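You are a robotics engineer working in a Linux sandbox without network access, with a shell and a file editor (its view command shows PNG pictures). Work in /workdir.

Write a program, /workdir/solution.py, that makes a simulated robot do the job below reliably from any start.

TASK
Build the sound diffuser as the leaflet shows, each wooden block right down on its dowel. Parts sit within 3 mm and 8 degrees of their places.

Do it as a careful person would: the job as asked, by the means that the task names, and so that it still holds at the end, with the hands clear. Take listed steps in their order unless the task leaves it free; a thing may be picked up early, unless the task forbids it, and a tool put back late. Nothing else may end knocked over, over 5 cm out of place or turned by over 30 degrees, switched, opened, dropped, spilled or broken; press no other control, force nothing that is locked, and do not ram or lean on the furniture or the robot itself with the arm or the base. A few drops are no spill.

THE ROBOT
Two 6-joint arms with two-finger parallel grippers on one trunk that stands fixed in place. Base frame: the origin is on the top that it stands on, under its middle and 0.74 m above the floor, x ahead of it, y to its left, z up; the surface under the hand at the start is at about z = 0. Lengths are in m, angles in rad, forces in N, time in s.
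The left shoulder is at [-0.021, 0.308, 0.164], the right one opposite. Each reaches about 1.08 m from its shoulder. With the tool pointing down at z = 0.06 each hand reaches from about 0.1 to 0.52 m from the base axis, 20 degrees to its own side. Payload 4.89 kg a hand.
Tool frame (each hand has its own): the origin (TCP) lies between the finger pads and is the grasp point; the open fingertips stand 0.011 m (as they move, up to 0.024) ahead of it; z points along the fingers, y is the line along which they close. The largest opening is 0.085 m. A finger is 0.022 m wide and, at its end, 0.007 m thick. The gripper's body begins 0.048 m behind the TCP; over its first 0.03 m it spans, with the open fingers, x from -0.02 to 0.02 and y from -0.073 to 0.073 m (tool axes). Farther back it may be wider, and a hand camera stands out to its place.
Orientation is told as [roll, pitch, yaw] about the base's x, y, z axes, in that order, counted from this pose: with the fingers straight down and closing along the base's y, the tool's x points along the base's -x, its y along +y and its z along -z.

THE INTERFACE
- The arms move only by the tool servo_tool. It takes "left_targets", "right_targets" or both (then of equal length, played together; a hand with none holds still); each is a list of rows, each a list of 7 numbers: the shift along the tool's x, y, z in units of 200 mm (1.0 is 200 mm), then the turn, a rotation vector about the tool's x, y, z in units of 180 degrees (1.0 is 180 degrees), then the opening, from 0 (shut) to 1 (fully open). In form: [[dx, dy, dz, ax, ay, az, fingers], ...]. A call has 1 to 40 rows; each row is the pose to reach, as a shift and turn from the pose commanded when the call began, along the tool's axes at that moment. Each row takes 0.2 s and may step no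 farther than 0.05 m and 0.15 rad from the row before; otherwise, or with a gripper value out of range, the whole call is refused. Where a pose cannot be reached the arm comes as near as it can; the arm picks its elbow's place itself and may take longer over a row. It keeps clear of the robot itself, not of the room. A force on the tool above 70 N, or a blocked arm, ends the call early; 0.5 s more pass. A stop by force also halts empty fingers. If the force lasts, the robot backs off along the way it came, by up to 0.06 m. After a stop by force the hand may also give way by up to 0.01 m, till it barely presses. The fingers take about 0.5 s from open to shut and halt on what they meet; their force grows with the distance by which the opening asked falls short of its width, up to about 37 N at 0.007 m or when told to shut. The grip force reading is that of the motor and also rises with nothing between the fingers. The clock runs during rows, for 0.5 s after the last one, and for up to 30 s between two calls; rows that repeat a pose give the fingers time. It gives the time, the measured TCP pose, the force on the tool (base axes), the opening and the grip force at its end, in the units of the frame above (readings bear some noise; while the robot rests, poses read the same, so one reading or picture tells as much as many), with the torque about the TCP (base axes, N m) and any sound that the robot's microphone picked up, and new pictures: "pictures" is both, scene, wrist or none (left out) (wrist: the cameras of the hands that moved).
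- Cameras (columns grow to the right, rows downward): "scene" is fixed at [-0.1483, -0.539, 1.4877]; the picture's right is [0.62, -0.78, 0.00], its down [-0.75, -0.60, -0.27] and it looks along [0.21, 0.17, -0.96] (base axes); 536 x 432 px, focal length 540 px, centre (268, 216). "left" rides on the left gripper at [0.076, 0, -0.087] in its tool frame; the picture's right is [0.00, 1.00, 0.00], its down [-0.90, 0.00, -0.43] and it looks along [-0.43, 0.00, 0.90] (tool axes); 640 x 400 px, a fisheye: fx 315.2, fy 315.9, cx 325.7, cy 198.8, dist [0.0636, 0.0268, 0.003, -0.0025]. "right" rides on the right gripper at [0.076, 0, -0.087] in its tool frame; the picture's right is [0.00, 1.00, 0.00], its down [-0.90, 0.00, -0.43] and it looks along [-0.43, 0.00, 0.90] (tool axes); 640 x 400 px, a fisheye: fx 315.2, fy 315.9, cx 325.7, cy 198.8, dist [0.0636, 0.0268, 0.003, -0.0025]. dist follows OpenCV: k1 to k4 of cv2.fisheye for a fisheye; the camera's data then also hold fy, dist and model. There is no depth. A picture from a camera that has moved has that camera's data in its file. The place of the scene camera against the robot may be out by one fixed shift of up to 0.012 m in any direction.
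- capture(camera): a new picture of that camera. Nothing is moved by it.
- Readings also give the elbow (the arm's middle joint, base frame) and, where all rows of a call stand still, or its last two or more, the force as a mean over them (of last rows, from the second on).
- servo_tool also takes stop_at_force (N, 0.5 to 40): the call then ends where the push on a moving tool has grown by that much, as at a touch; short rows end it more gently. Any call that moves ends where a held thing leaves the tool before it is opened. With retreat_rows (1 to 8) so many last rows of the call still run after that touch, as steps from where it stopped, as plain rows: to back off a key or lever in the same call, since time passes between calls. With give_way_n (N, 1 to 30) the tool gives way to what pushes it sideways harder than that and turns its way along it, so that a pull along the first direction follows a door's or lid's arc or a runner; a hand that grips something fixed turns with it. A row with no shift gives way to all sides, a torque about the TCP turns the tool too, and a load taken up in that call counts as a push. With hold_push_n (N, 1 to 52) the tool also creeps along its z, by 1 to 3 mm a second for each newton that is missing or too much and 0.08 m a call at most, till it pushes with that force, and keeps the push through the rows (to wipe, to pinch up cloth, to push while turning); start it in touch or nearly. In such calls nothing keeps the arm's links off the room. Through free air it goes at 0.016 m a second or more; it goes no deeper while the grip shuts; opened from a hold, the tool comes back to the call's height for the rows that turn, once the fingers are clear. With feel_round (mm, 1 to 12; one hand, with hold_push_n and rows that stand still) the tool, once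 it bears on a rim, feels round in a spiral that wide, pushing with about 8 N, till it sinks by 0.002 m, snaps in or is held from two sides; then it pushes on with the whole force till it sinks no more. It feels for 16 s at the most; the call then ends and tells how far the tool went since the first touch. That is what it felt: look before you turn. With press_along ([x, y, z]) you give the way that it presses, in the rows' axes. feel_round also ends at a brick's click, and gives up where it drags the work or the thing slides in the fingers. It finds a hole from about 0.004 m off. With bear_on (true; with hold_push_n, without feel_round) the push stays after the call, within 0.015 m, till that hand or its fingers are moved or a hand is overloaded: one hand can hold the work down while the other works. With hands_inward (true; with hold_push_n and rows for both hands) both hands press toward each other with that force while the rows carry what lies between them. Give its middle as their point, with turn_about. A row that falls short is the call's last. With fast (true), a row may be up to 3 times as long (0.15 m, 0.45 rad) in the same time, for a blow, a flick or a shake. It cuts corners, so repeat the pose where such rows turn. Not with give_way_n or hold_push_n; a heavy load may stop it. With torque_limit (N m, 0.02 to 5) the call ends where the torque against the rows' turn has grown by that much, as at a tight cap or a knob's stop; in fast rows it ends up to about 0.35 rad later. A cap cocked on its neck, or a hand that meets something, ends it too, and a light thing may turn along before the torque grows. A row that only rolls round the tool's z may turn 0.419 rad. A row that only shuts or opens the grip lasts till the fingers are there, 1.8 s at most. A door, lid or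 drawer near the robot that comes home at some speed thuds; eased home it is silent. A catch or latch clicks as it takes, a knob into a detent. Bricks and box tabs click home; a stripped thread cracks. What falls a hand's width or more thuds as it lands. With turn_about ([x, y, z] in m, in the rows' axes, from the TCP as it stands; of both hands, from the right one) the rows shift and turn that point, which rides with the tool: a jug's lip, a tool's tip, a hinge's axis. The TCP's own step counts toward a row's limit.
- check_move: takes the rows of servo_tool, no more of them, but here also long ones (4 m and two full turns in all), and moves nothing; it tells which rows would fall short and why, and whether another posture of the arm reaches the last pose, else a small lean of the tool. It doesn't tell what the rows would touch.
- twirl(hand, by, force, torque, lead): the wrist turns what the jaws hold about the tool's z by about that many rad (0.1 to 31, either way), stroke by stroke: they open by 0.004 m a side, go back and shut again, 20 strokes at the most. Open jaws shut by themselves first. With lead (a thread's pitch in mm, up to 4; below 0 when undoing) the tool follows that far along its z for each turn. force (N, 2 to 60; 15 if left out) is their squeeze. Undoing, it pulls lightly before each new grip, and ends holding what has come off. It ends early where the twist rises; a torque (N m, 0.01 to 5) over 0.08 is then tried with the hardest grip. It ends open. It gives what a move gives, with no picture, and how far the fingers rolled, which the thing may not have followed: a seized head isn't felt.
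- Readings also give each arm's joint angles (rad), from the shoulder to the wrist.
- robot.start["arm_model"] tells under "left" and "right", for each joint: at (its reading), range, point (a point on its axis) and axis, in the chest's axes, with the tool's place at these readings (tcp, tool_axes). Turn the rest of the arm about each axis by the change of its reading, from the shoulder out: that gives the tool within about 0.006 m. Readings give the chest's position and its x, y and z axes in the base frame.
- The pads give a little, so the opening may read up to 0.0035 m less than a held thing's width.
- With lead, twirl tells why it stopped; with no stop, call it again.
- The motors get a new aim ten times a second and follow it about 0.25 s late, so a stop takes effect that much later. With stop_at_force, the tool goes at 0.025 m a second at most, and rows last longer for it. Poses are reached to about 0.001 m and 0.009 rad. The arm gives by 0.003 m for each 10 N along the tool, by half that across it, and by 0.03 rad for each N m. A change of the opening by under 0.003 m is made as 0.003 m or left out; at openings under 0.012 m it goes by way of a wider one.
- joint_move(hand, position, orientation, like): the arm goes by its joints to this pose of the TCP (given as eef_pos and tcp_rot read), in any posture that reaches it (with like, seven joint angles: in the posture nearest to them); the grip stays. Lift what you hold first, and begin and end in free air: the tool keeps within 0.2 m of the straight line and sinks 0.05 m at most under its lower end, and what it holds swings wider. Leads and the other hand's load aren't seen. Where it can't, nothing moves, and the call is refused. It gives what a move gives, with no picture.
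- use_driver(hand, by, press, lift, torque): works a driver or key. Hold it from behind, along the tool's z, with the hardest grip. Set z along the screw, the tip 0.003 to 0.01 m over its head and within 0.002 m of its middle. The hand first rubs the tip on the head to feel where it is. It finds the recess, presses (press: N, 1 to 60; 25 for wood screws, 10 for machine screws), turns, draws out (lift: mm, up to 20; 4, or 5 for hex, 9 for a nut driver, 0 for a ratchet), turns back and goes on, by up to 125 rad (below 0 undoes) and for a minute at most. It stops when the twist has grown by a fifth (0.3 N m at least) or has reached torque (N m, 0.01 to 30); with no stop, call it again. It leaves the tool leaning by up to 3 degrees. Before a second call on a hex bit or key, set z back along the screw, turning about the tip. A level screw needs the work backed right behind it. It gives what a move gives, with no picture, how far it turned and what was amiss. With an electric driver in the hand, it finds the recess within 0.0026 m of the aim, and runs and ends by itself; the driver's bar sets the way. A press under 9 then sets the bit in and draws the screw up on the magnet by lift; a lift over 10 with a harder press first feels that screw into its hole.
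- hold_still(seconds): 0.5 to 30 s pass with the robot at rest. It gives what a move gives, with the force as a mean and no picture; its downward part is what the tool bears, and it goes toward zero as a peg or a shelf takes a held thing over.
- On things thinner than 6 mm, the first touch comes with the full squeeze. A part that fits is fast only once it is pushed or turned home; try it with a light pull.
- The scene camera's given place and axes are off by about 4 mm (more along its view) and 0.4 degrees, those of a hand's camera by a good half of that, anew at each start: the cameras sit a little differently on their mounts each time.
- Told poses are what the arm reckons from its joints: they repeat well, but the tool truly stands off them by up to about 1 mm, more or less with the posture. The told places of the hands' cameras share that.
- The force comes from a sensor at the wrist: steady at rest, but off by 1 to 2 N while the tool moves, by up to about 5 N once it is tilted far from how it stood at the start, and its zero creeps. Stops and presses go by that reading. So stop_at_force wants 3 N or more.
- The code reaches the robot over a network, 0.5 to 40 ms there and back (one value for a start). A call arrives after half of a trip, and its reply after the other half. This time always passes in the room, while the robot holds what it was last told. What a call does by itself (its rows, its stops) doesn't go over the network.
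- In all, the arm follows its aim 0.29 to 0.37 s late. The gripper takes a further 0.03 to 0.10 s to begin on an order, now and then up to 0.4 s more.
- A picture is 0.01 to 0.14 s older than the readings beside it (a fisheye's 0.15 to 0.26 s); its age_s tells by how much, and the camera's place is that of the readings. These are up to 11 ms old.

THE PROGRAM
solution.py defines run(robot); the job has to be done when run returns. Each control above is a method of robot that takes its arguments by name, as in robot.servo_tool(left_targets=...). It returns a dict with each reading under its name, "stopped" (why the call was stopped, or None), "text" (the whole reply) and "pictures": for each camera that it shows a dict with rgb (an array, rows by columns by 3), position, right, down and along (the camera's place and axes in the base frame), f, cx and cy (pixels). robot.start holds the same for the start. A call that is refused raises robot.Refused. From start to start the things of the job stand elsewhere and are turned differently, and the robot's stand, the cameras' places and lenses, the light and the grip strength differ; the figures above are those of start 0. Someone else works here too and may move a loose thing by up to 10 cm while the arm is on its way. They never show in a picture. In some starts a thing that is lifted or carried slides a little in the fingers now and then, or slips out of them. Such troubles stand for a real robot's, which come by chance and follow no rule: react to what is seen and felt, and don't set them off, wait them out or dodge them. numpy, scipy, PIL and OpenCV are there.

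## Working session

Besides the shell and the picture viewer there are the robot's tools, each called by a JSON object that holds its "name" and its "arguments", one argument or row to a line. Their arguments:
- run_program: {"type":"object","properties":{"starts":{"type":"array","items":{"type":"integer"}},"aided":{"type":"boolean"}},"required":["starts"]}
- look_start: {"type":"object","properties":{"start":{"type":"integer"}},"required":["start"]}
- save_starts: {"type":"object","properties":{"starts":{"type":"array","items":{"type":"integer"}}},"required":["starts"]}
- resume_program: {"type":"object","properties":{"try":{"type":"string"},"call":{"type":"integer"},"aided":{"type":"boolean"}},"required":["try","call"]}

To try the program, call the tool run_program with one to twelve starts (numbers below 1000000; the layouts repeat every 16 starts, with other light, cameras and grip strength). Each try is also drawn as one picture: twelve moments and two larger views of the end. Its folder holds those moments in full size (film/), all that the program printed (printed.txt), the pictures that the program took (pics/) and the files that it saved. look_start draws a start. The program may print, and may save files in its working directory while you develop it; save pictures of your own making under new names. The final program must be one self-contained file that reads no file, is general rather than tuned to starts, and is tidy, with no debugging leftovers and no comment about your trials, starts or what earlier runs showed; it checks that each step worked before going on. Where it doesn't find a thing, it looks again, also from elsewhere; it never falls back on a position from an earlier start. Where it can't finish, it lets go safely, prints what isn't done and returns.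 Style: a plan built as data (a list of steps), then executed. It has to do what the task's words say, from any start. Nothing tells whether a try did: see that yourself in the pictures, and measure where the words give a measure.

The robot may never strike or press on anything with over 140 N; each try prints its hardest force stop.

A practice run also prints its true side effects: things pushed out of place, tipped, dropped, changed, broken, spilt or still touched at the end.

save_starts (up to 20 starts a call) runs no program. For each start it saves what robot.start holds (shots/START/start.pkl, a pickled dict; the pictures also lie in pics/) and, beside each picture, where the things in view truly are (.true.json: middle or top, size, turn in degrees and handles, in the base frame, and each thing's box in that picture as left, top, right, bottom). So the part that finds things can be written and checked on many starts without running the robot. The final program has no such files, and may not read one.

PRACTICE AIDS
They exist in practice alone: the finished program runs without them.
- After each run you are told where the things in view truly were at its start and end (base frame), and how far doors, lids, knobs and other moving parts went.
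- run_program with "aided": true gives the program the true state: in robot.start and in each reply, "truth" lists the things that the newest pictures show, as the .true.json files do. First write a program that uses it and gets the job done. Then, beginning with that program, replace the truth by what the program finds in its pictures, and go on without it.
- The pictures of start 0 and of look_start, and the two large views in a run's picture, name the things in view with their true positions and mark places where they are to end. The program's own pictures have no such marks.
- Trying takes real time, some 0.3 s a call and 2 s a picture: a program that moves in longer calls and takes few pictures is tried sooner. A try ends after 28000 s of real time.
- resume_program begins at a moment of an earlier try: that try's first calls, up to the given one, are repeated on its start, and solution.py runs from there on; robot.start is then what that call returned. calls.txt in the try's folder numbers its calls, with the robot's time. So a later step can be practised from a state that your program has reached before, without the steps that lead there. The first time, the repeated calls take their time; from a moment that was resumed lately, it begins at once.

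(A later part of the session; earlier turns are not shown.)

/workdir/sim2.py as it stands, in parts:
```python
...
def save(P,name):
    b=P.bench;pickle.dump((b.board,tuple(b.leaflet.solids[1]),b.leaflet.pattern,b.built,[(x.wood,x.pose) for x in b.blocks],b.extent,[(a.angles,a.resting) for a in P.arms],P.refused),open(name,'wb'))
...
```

View /workdir/runs/028_start117/film.png

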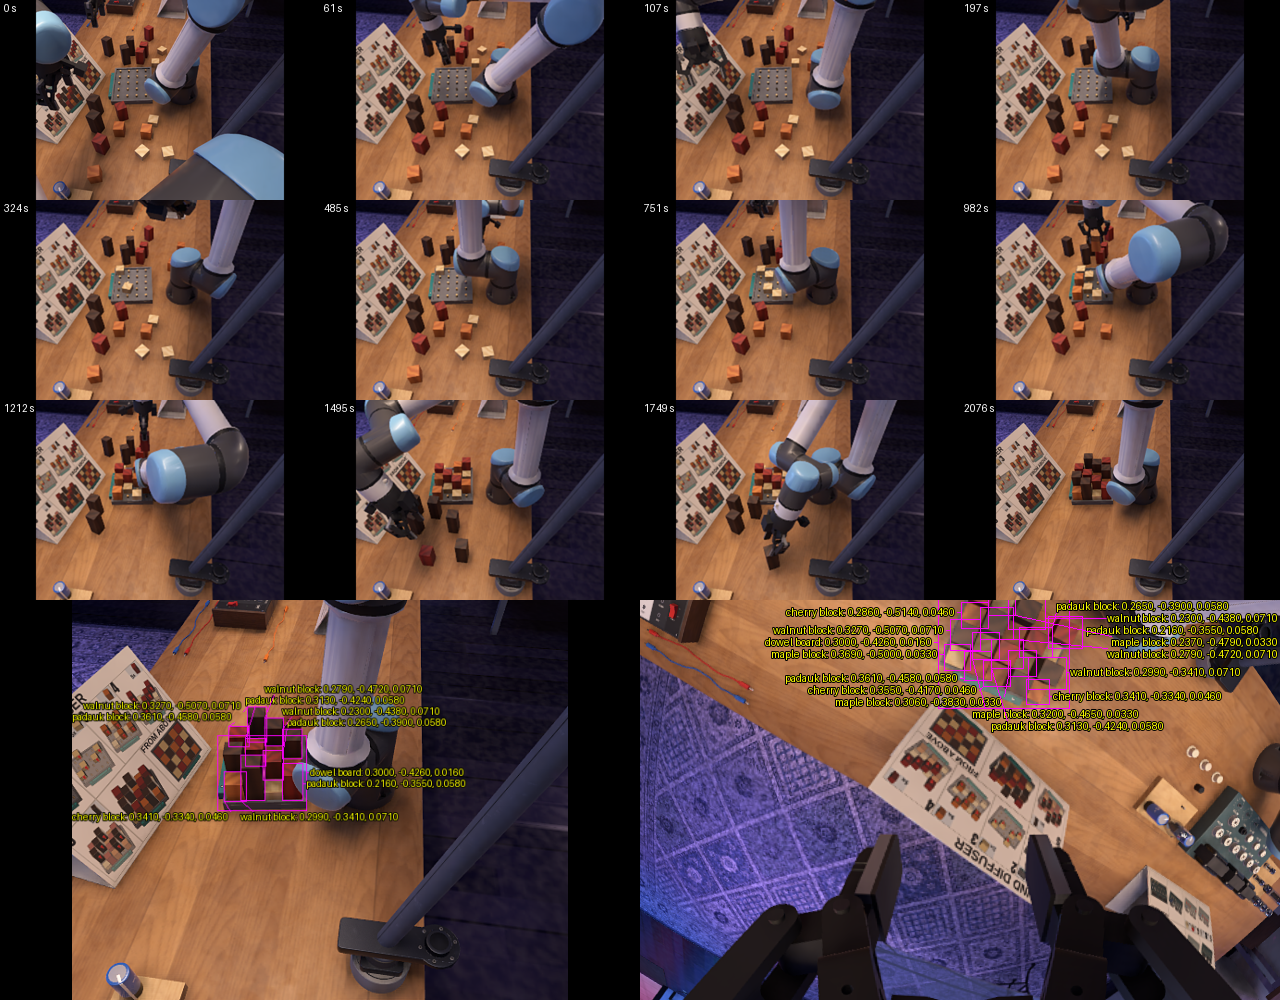

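```bash
cd /workdir; cat > check028.py <<'EOF'
import numpy as np
D={
116:"b .32 -.325 0 -83;p .38 -.233 .058 97;m .385 -.275 .033 97;w .391 -.316 .071 -83;c .396 -.358 .046 97;p .401 -.399 .058 -173;c .338 -.238 .046 7;w .344 -.28 .071 -83;c .349 -.321 .046 97;p .354 -.363 .058 97;m .359 -.405 .033 95;w .297 -.243 .071 97;m .302 -.285 .033 -173;p .307 -.327 .058 -83;m .313 -.369 .033 97;w .318 -.41 .071 7",
117:"b .3 -.426 0 100;p .361 -.458 .058 10;m .369 -.5 .033 100;w .299 -.341 .071 -170;c .355 -.417 .046 10;p .265 -.39 .058 100;c .341 -.334 .046 -80;w .23 -.438 .071 -80;c .286 -.514 .046 -170;p .216 -.355 .058 10;m .306 -.383 .033 -80;w .327 -.507 .071 10;m .32 -.465 .033 10;p .313 -.424 .058 9;m .237 -.479 .033 10;w .279 -.472 .071 -172",
118:"b .253 -.064 0 -87;p .32 .024 .058 -87;m .287 -.147 .033 93;w .28 -.021 .071 93;c .278 .021 .046 -176;p .196 -.025 .058 92;c .203 -.151 .046 -87;w .236 .019 .071 93;c .282 -.063 .046 93;p .24 -.065 .058 -177;m .322 -.019 .033 -87;w .244 -.149 .071 -177;m .243 -.107 .033 93;p .328 -.145 .058 -85;m .238 -.023 .033 3;w .324 -.061 .071 -87",
119:"b .299 -.199 0 -88;p .367 -.112 .058 92;m .368 -.155 .033 -178;w .37 -.196 .071 -88;c .325 -.114 .046 3;p .33 -.24 .058 2;c .328 -.198 .046 93;w .289 -.284 .071 92;c .372 -.238 .046 -87;p .286 -.2 .058 -88;m .288 -.242 .033 3;w .327 -.156 .071 -178;m .241 -.118 .033 -87;p .373 -.281 .058 -178;m .284 -.158 .033 3;w .283 -.116 .071 92",
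120:"b .299 -.418 0 -91;p .371 -.335 .058 90;m .371 -.377 .033 89;w .286 -.502 .071 0;c .37 -.461 .046 90;p .37 -.503 .058 89;c .329 -.419 .046 -90;w .37 -.419 .071 0;c .33 -.334 .046 90;p .328 -.46 .058 179;m .328 -.503 .033 89;w .288 -.334 .071 89;m .287 -.376 .033 -1;p .286 -.418 .058 0;m .286 -.46 .033 0;w .329 -.376 .071 90",
121:"b .311 -.316 0 -90;p .382 -.232 .058 91;m .382 -.274 .033 -178;w .382 -.316 .071 -90;c .339 -.232 .046 0;p .383 -.399 .058 -180;c .382 -.358 .046 90;w .34 -.274 .071 -179;c .341 -.316 .046 -180;p .34 -.358 .058 90;m .256 -.232 .033 -179;w .298 -.232 .071 -90;m .298 -.274 .033 -90;p .298 -.316 .058 -179;m .298 -.358 .033 1;w .299 -.4 .071 90",
122:"b .311 -.526 0 -8;p .404 -.467 .058 83;m .351 -.545 .033 173;w .32 -.456 .071 -7;c .387 -.592 .046 -7;p .357 -.504 .058 -97;c .362 -.462 .046 173;w .226 -.528 .071 83;c .315 -.498 .046 -7;p .31 -.54 .058 -97;m .398 -.509 .033 82;w .345 -.587 .071 173;m .268 -.534 .033 173;p .262 -.576 .058 -97;m .221 -.57 .033 83;w .393 -.551 .071 -97",
123:"b .293 -.326 0 22;p .345 -.228 .058 -159;m .361 -.267 .033 112;w .376 -.307 .071 -68;c .392 -.345 .046 -158;p .321 -.283 .058 -68;c .306 -.244 .046 -159;w .22 -.368 .071 -68;c .283 -.298 .046 -68;p .275 -.392 .058 112;m .259 -.353 .033 -68;w .243 -.314 .071 22;m .337 -.322 .033 -158;p .298 -.338 .058 112;m .228 -.275 .033 22;w .267 -.259 .071 -68",
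124:"b .221 -.203 0 104;p .233 -.2 .058 104;m .172 -.129 .033 -75;w .213 -.119 .071 -76;c .253 -.108 .046 -166;p .131 -.14 .058 14;c .274 -.19 .046 -166;w .203 -.252 .071 14;c .214 -.292 .046 -75;p .173 -.302 .058 104;m .162 -.262 .033 -75;w .263 -.149 .071 105;m .223 -.16 .033 -76;p .182 -.17 .058 104;m .244 -.24 .033 -166;w .255 -.281 .071 104",
125:"b .318 -.4 0 -90;p .389 -.316 .058 90;m .389 -.358 .033 180;w .347 -.357 .071 -90;c .389 -.441 .046 -91;p .389 -.483 .058 -180;c .347 -.399 .046 -180;w .305 -.315 .071 0;c .347 -.316 .046 -180;p .347 -.441 .058 90;m .305 -.357 .033 0;w .389 -.399 .071 -180;m .347 -.484 .033 90;p .305 -.399 .058 -180;m .305 -.441 .033 -90;w .305 -.484 .071 -179",
126:"b .294 -.039 0 -93;p .369 .042 .058 -93;m .284 .004 .033 -3;w .325 .001 .071 -3;c .235 -.12 .046 87;p .281 -.038 .058 177;c .239 -.036 .046 -93;w .237 -.078 .071 177;c .323 -.04 .046 87;p .361 -.126 .058 177;m .319 -.124 .033 87;w .277 -.122 .071 177;m .244 .048 .033 176;p .241 .006 .058 -93;m .279 -.08 .033 177;w .365 -.042 .071 177",
127:"b .299 -.418 0 -90;p .37 -.335 .058 180;m .37 -.377 .033 -90;w .37 -.418 .071 90;c .371 -.46 .046 -90;p .37 -.502 .058 90;c .329 -.419 .046 0;w .328 -.376 .071 -90;c .329 -.334 .046 -90;p .286 -.418 .058 -90;m .244 -.334 .033 90;w .245 -.46 .071 -90;m .286 -.377 .033 0;p .329 -.46 .058 -90;m .328 -.502 .033 -179;w .287 -.502 .071 90"}
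Z=dict(m=.033,c=.0455,p=.058,w=.0705)
for s,t in D.items():
    R=[(x.split()[0],*map(float,x.split()[1:])) for x in t.split(';')];_,bx,by,_,by_=R[0]
    best=None
    for d in np.arange(-.5,.51,.1):   # the board's turn is told in whole degrees
        a=np.radians(by_+d);ex=np.array([np.cos(a),np.sin(a)]);ey=np.array([-np.sin(a),np.cos(a)]);o=np.array([bx,by])+.008*ey
        G=[['.']*5 for _ in range(4)];e=[];dz=[];dy=[]
        for w,x,y,z,yaw in R[1:]:
            u,v=(np.array([x,y])-o)@ex/.042+2,(np.array([x,y])-o)@ey/.042+1.5;i,j=round(u),round(v);G[j][i]=w
            e.append(np.hypot(u-i,v-j)*42);dz.append(abs(z-Z[w])*1e3);dy.append(abs((yaw-by_+45)%90-45))
        r=(max(e),max(dz),max(dy),'/'.join(map(''.join,G)))
        best=min(best or r,r)
    ok=all(a in('.',b) for a,b in zip(best[3],'mpcwc/wmpmw/cwcpm/pmwcp'))
    print(s,'xy %.1f mm  z %.1f mm  yaw %.0f deg  %s'%best,'pattern ok' if ok else 'PATTERN?')
EOF
python3 check028.py
python3 - <<'EOF'
import glob,os
from PIL import Image,ImageDraw
ims=[]
for s in range(116,128):
    f=sorted(glob.glob(f'/workdir/runs/028_start{s}/pics/*_*.png'),key=lambda p:int(os.path.basename(p).split('_')[0]))[-1]
    im=Image.open(f).convert('RGB').crop((130,40,510,340));ImageDraw.Draw(im).text((4,4),str(s),fill='yellow');ims.append(im)
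S=Image.new('RGB',(380*4,300*3))
for n,im in enumerate(ims): S.paste(im,(380*(n%4),300*(n//4)))
S.save('/workdir/v/ends.png')
EOF
```

```text
116 xy 0.8 mm  z 0.5 mm  yaw 2 deg  ...../wmpmw/cwcpm/pmwcp pattern ok
117 xy 0.8 mm  z 0.5 mm  yaw 2 deg  mpc.c/wmpmw/cw.p./.mw.p pattern ok
118 xy 0.9 mm  z 0.5 mm  yaw 2 deg  .p..c/wmpmw/cwc.m/pmw.p pattern ok
119 xy 0.8 mm  z 0.5 mm  yaw 1 deg  m..../wmpmw/cwcp./pmwcp pattern ok
120 xy 1.2 mm  z 0.5 mm  yaw 1 deg  ...../wmpmw/cwcpm/pmwcp pattern ok
121 xy 1.0 mm  z 0.5 mm  yaw 2 deg  m..../wmpmw/cwcp./pmwcp pattern ok
122 xy 1.3 mm  z 0.5 mm  yaw 1 deg  mp.wc/wmpmw/..cpm/..wcp pattern ok
123 xy 1.3 mm  z 0.5 mm  yaw 1 deg  .p..c/wmpmw/.wcpm/.mwcp pattern ok
124 xy 1.2 mm  z 0.5 mm  yaw 1 deg  ..cwc/wmpmw/cw.pm/pm..p pattern ok
125 xy 1.0 mm  z 0.5 mm  yaw 1 deg  ...../wmpmw/cwcpm/pmwcp pattern ok
126 xy 0.9 mm  z 0.5 mm  yaw 1 deg  mpcwc/.mpmw/.wc.m/p.w.p pattern ok
127 xy 1.3 mm  z 0.5 mm  yaw 1 deg  m..w./.mp.w/cwcpm/pmwcp pattern ok
```

View /workdir/v/ends.png

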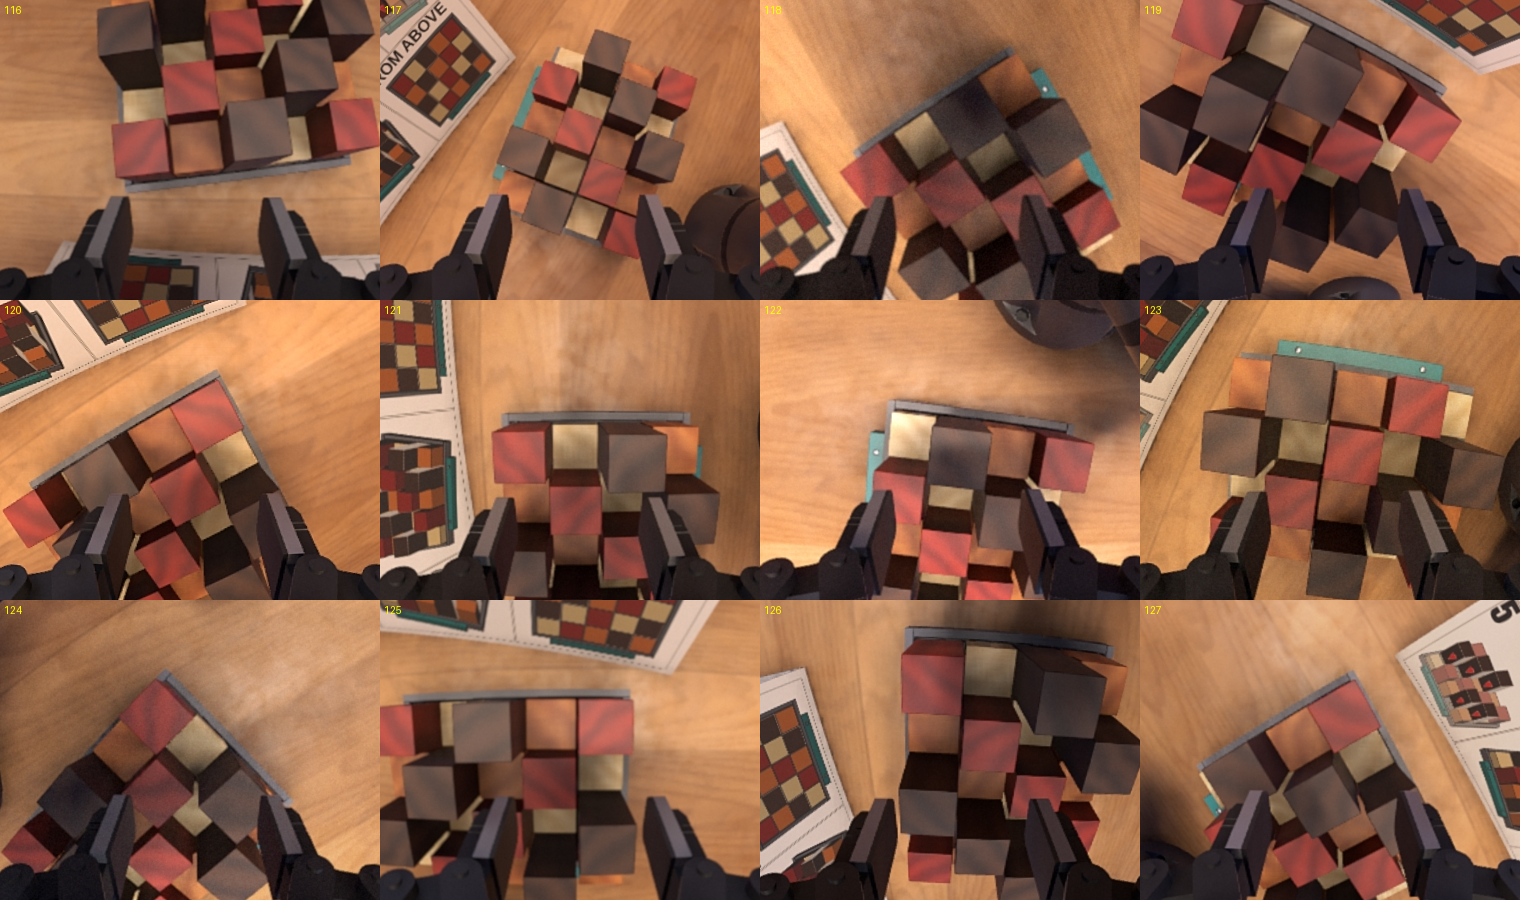

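```bash
cd /workdir; python3 - <<'EOF'
import glob,os
from PIL import Image,ImageDraw
ims=[]
for s in range(116,128):
    f=sorted(glob.glob(f'/workdir/runs/028_start{s}/film/11_*.png'))[-1]
    im=Image.open(f).convert('RGB');print(s,im.size,end='; ');im=im.resize((480,int(480*im.size[1]/im.size[0])),Image.LANCZOS);ImageDraw.Draw(im).text((4,4),str(s),fill='yellow');ims.append(im)
w,h=ims[0].size
S=Image.new('RGB',(w*4,h*3))
for n,im in enumerate(ims): S.paste(im,(w*(n%4),h*(n//4)))
S.save('/workdir/v/ends2.png')
EOF
echo; grep -c slipped runs/028_start*/printed.txt; cmp solution.py runs/028_start116/solution.py && echo same
```

```text
116 (640, 400); 117 (640, 400); 118 (640, 400); 119 (640, 400); 120 (640, 400); 121 (640, 400); 122 (640, 400); 123 (640, 400); 124 (640, 400); 125 (640, 400); 126 (640, 400); 127 (640, 400); 
runs/028_start116/printed.txt:0
runs/028_start117/printed.txt:4
runs/028_start118/printed.txt:0
runs/028_start119/printed.txt:3
runs/028_start120/printed.txt:3
runs/028_start121/printed.txt:0
runs/028_start122/printed.txt:3
runs/028_start123/printed.txt:0
runs/028_start124/printed.txt:2
runs/028_start125/printed.txt:0
runs/028_start126/printed.txt:0
runs/028_start127/printed.txt:0
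same
```

View /workdir/v/ends2.png

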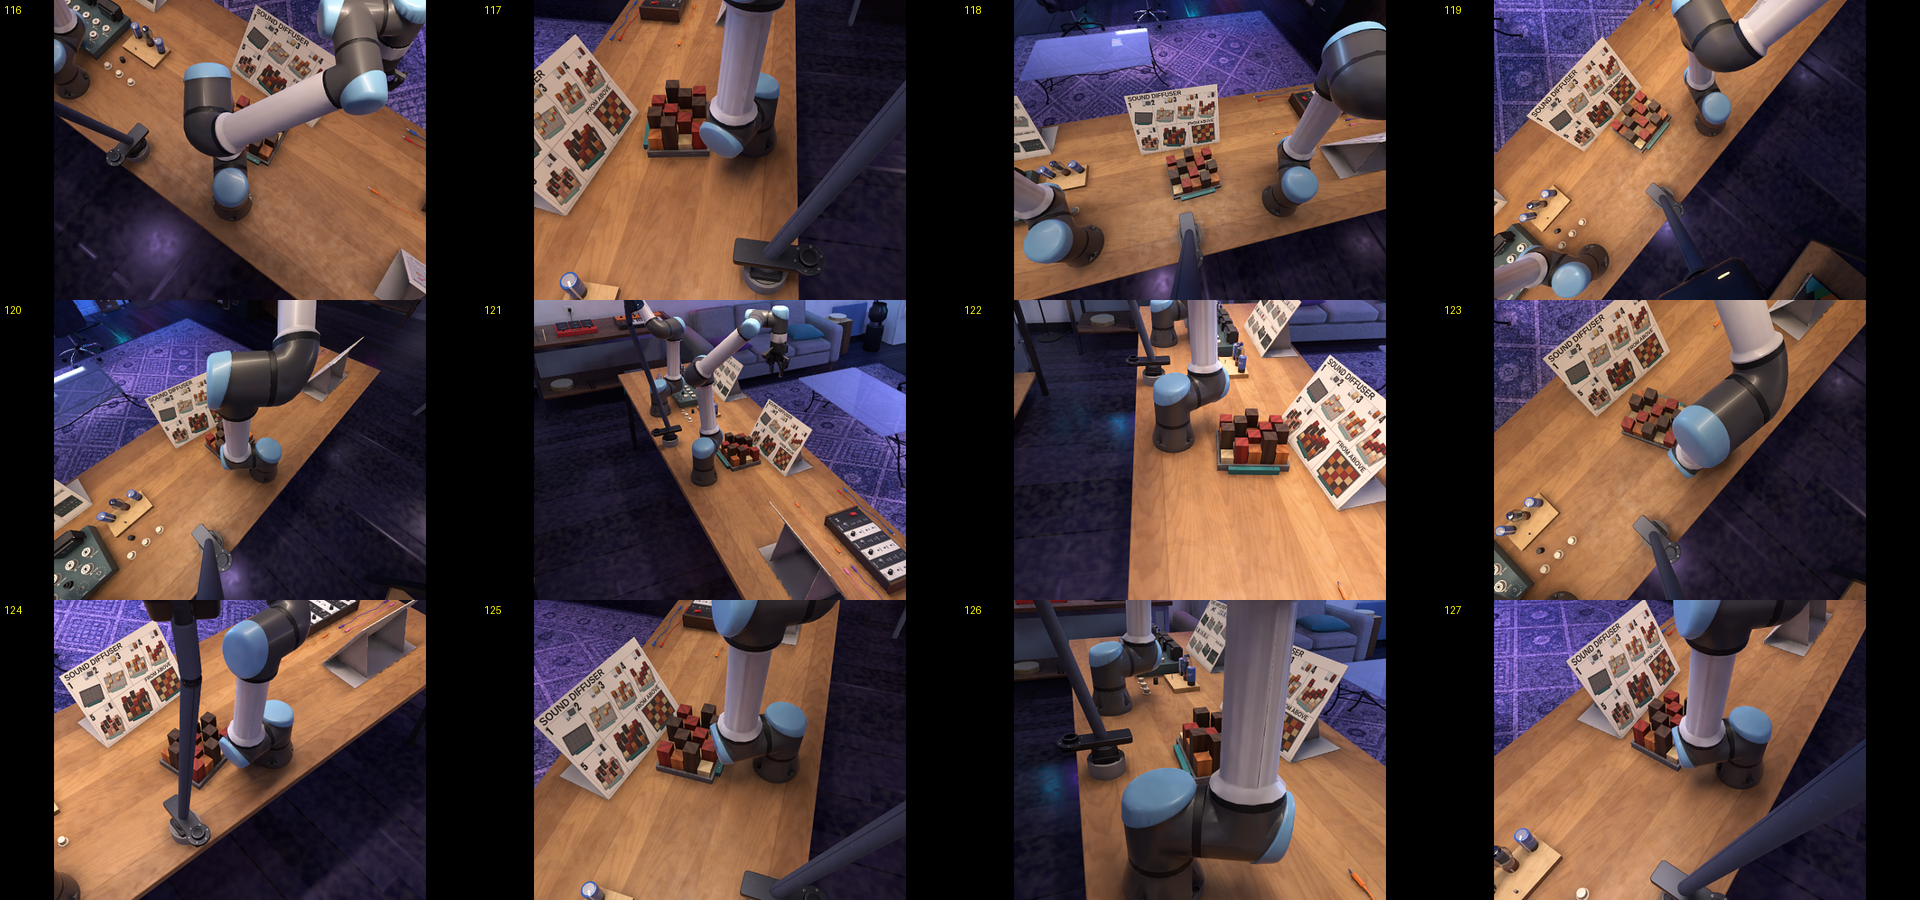

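```bash
cd /workdir; grep -n -i -E "start[ _]?[0-9]|trial|debug|run 0|open\(|pickle|truth|print\(" solution.py
```

```text
1874:                        print(f"a {wood} block sits askew and is set anew")
1931:            print(f"{trouble}; trying anew")
2085:                print(f"{trouble}; trying anew")
2111:            print(f"Stopped: {trouble}. Not done: " + "; ".join(step[0] for step in plan[number:]) + ".")
2124:    print("The diffuser is built." if built else "The diffuser is not finished.")
```

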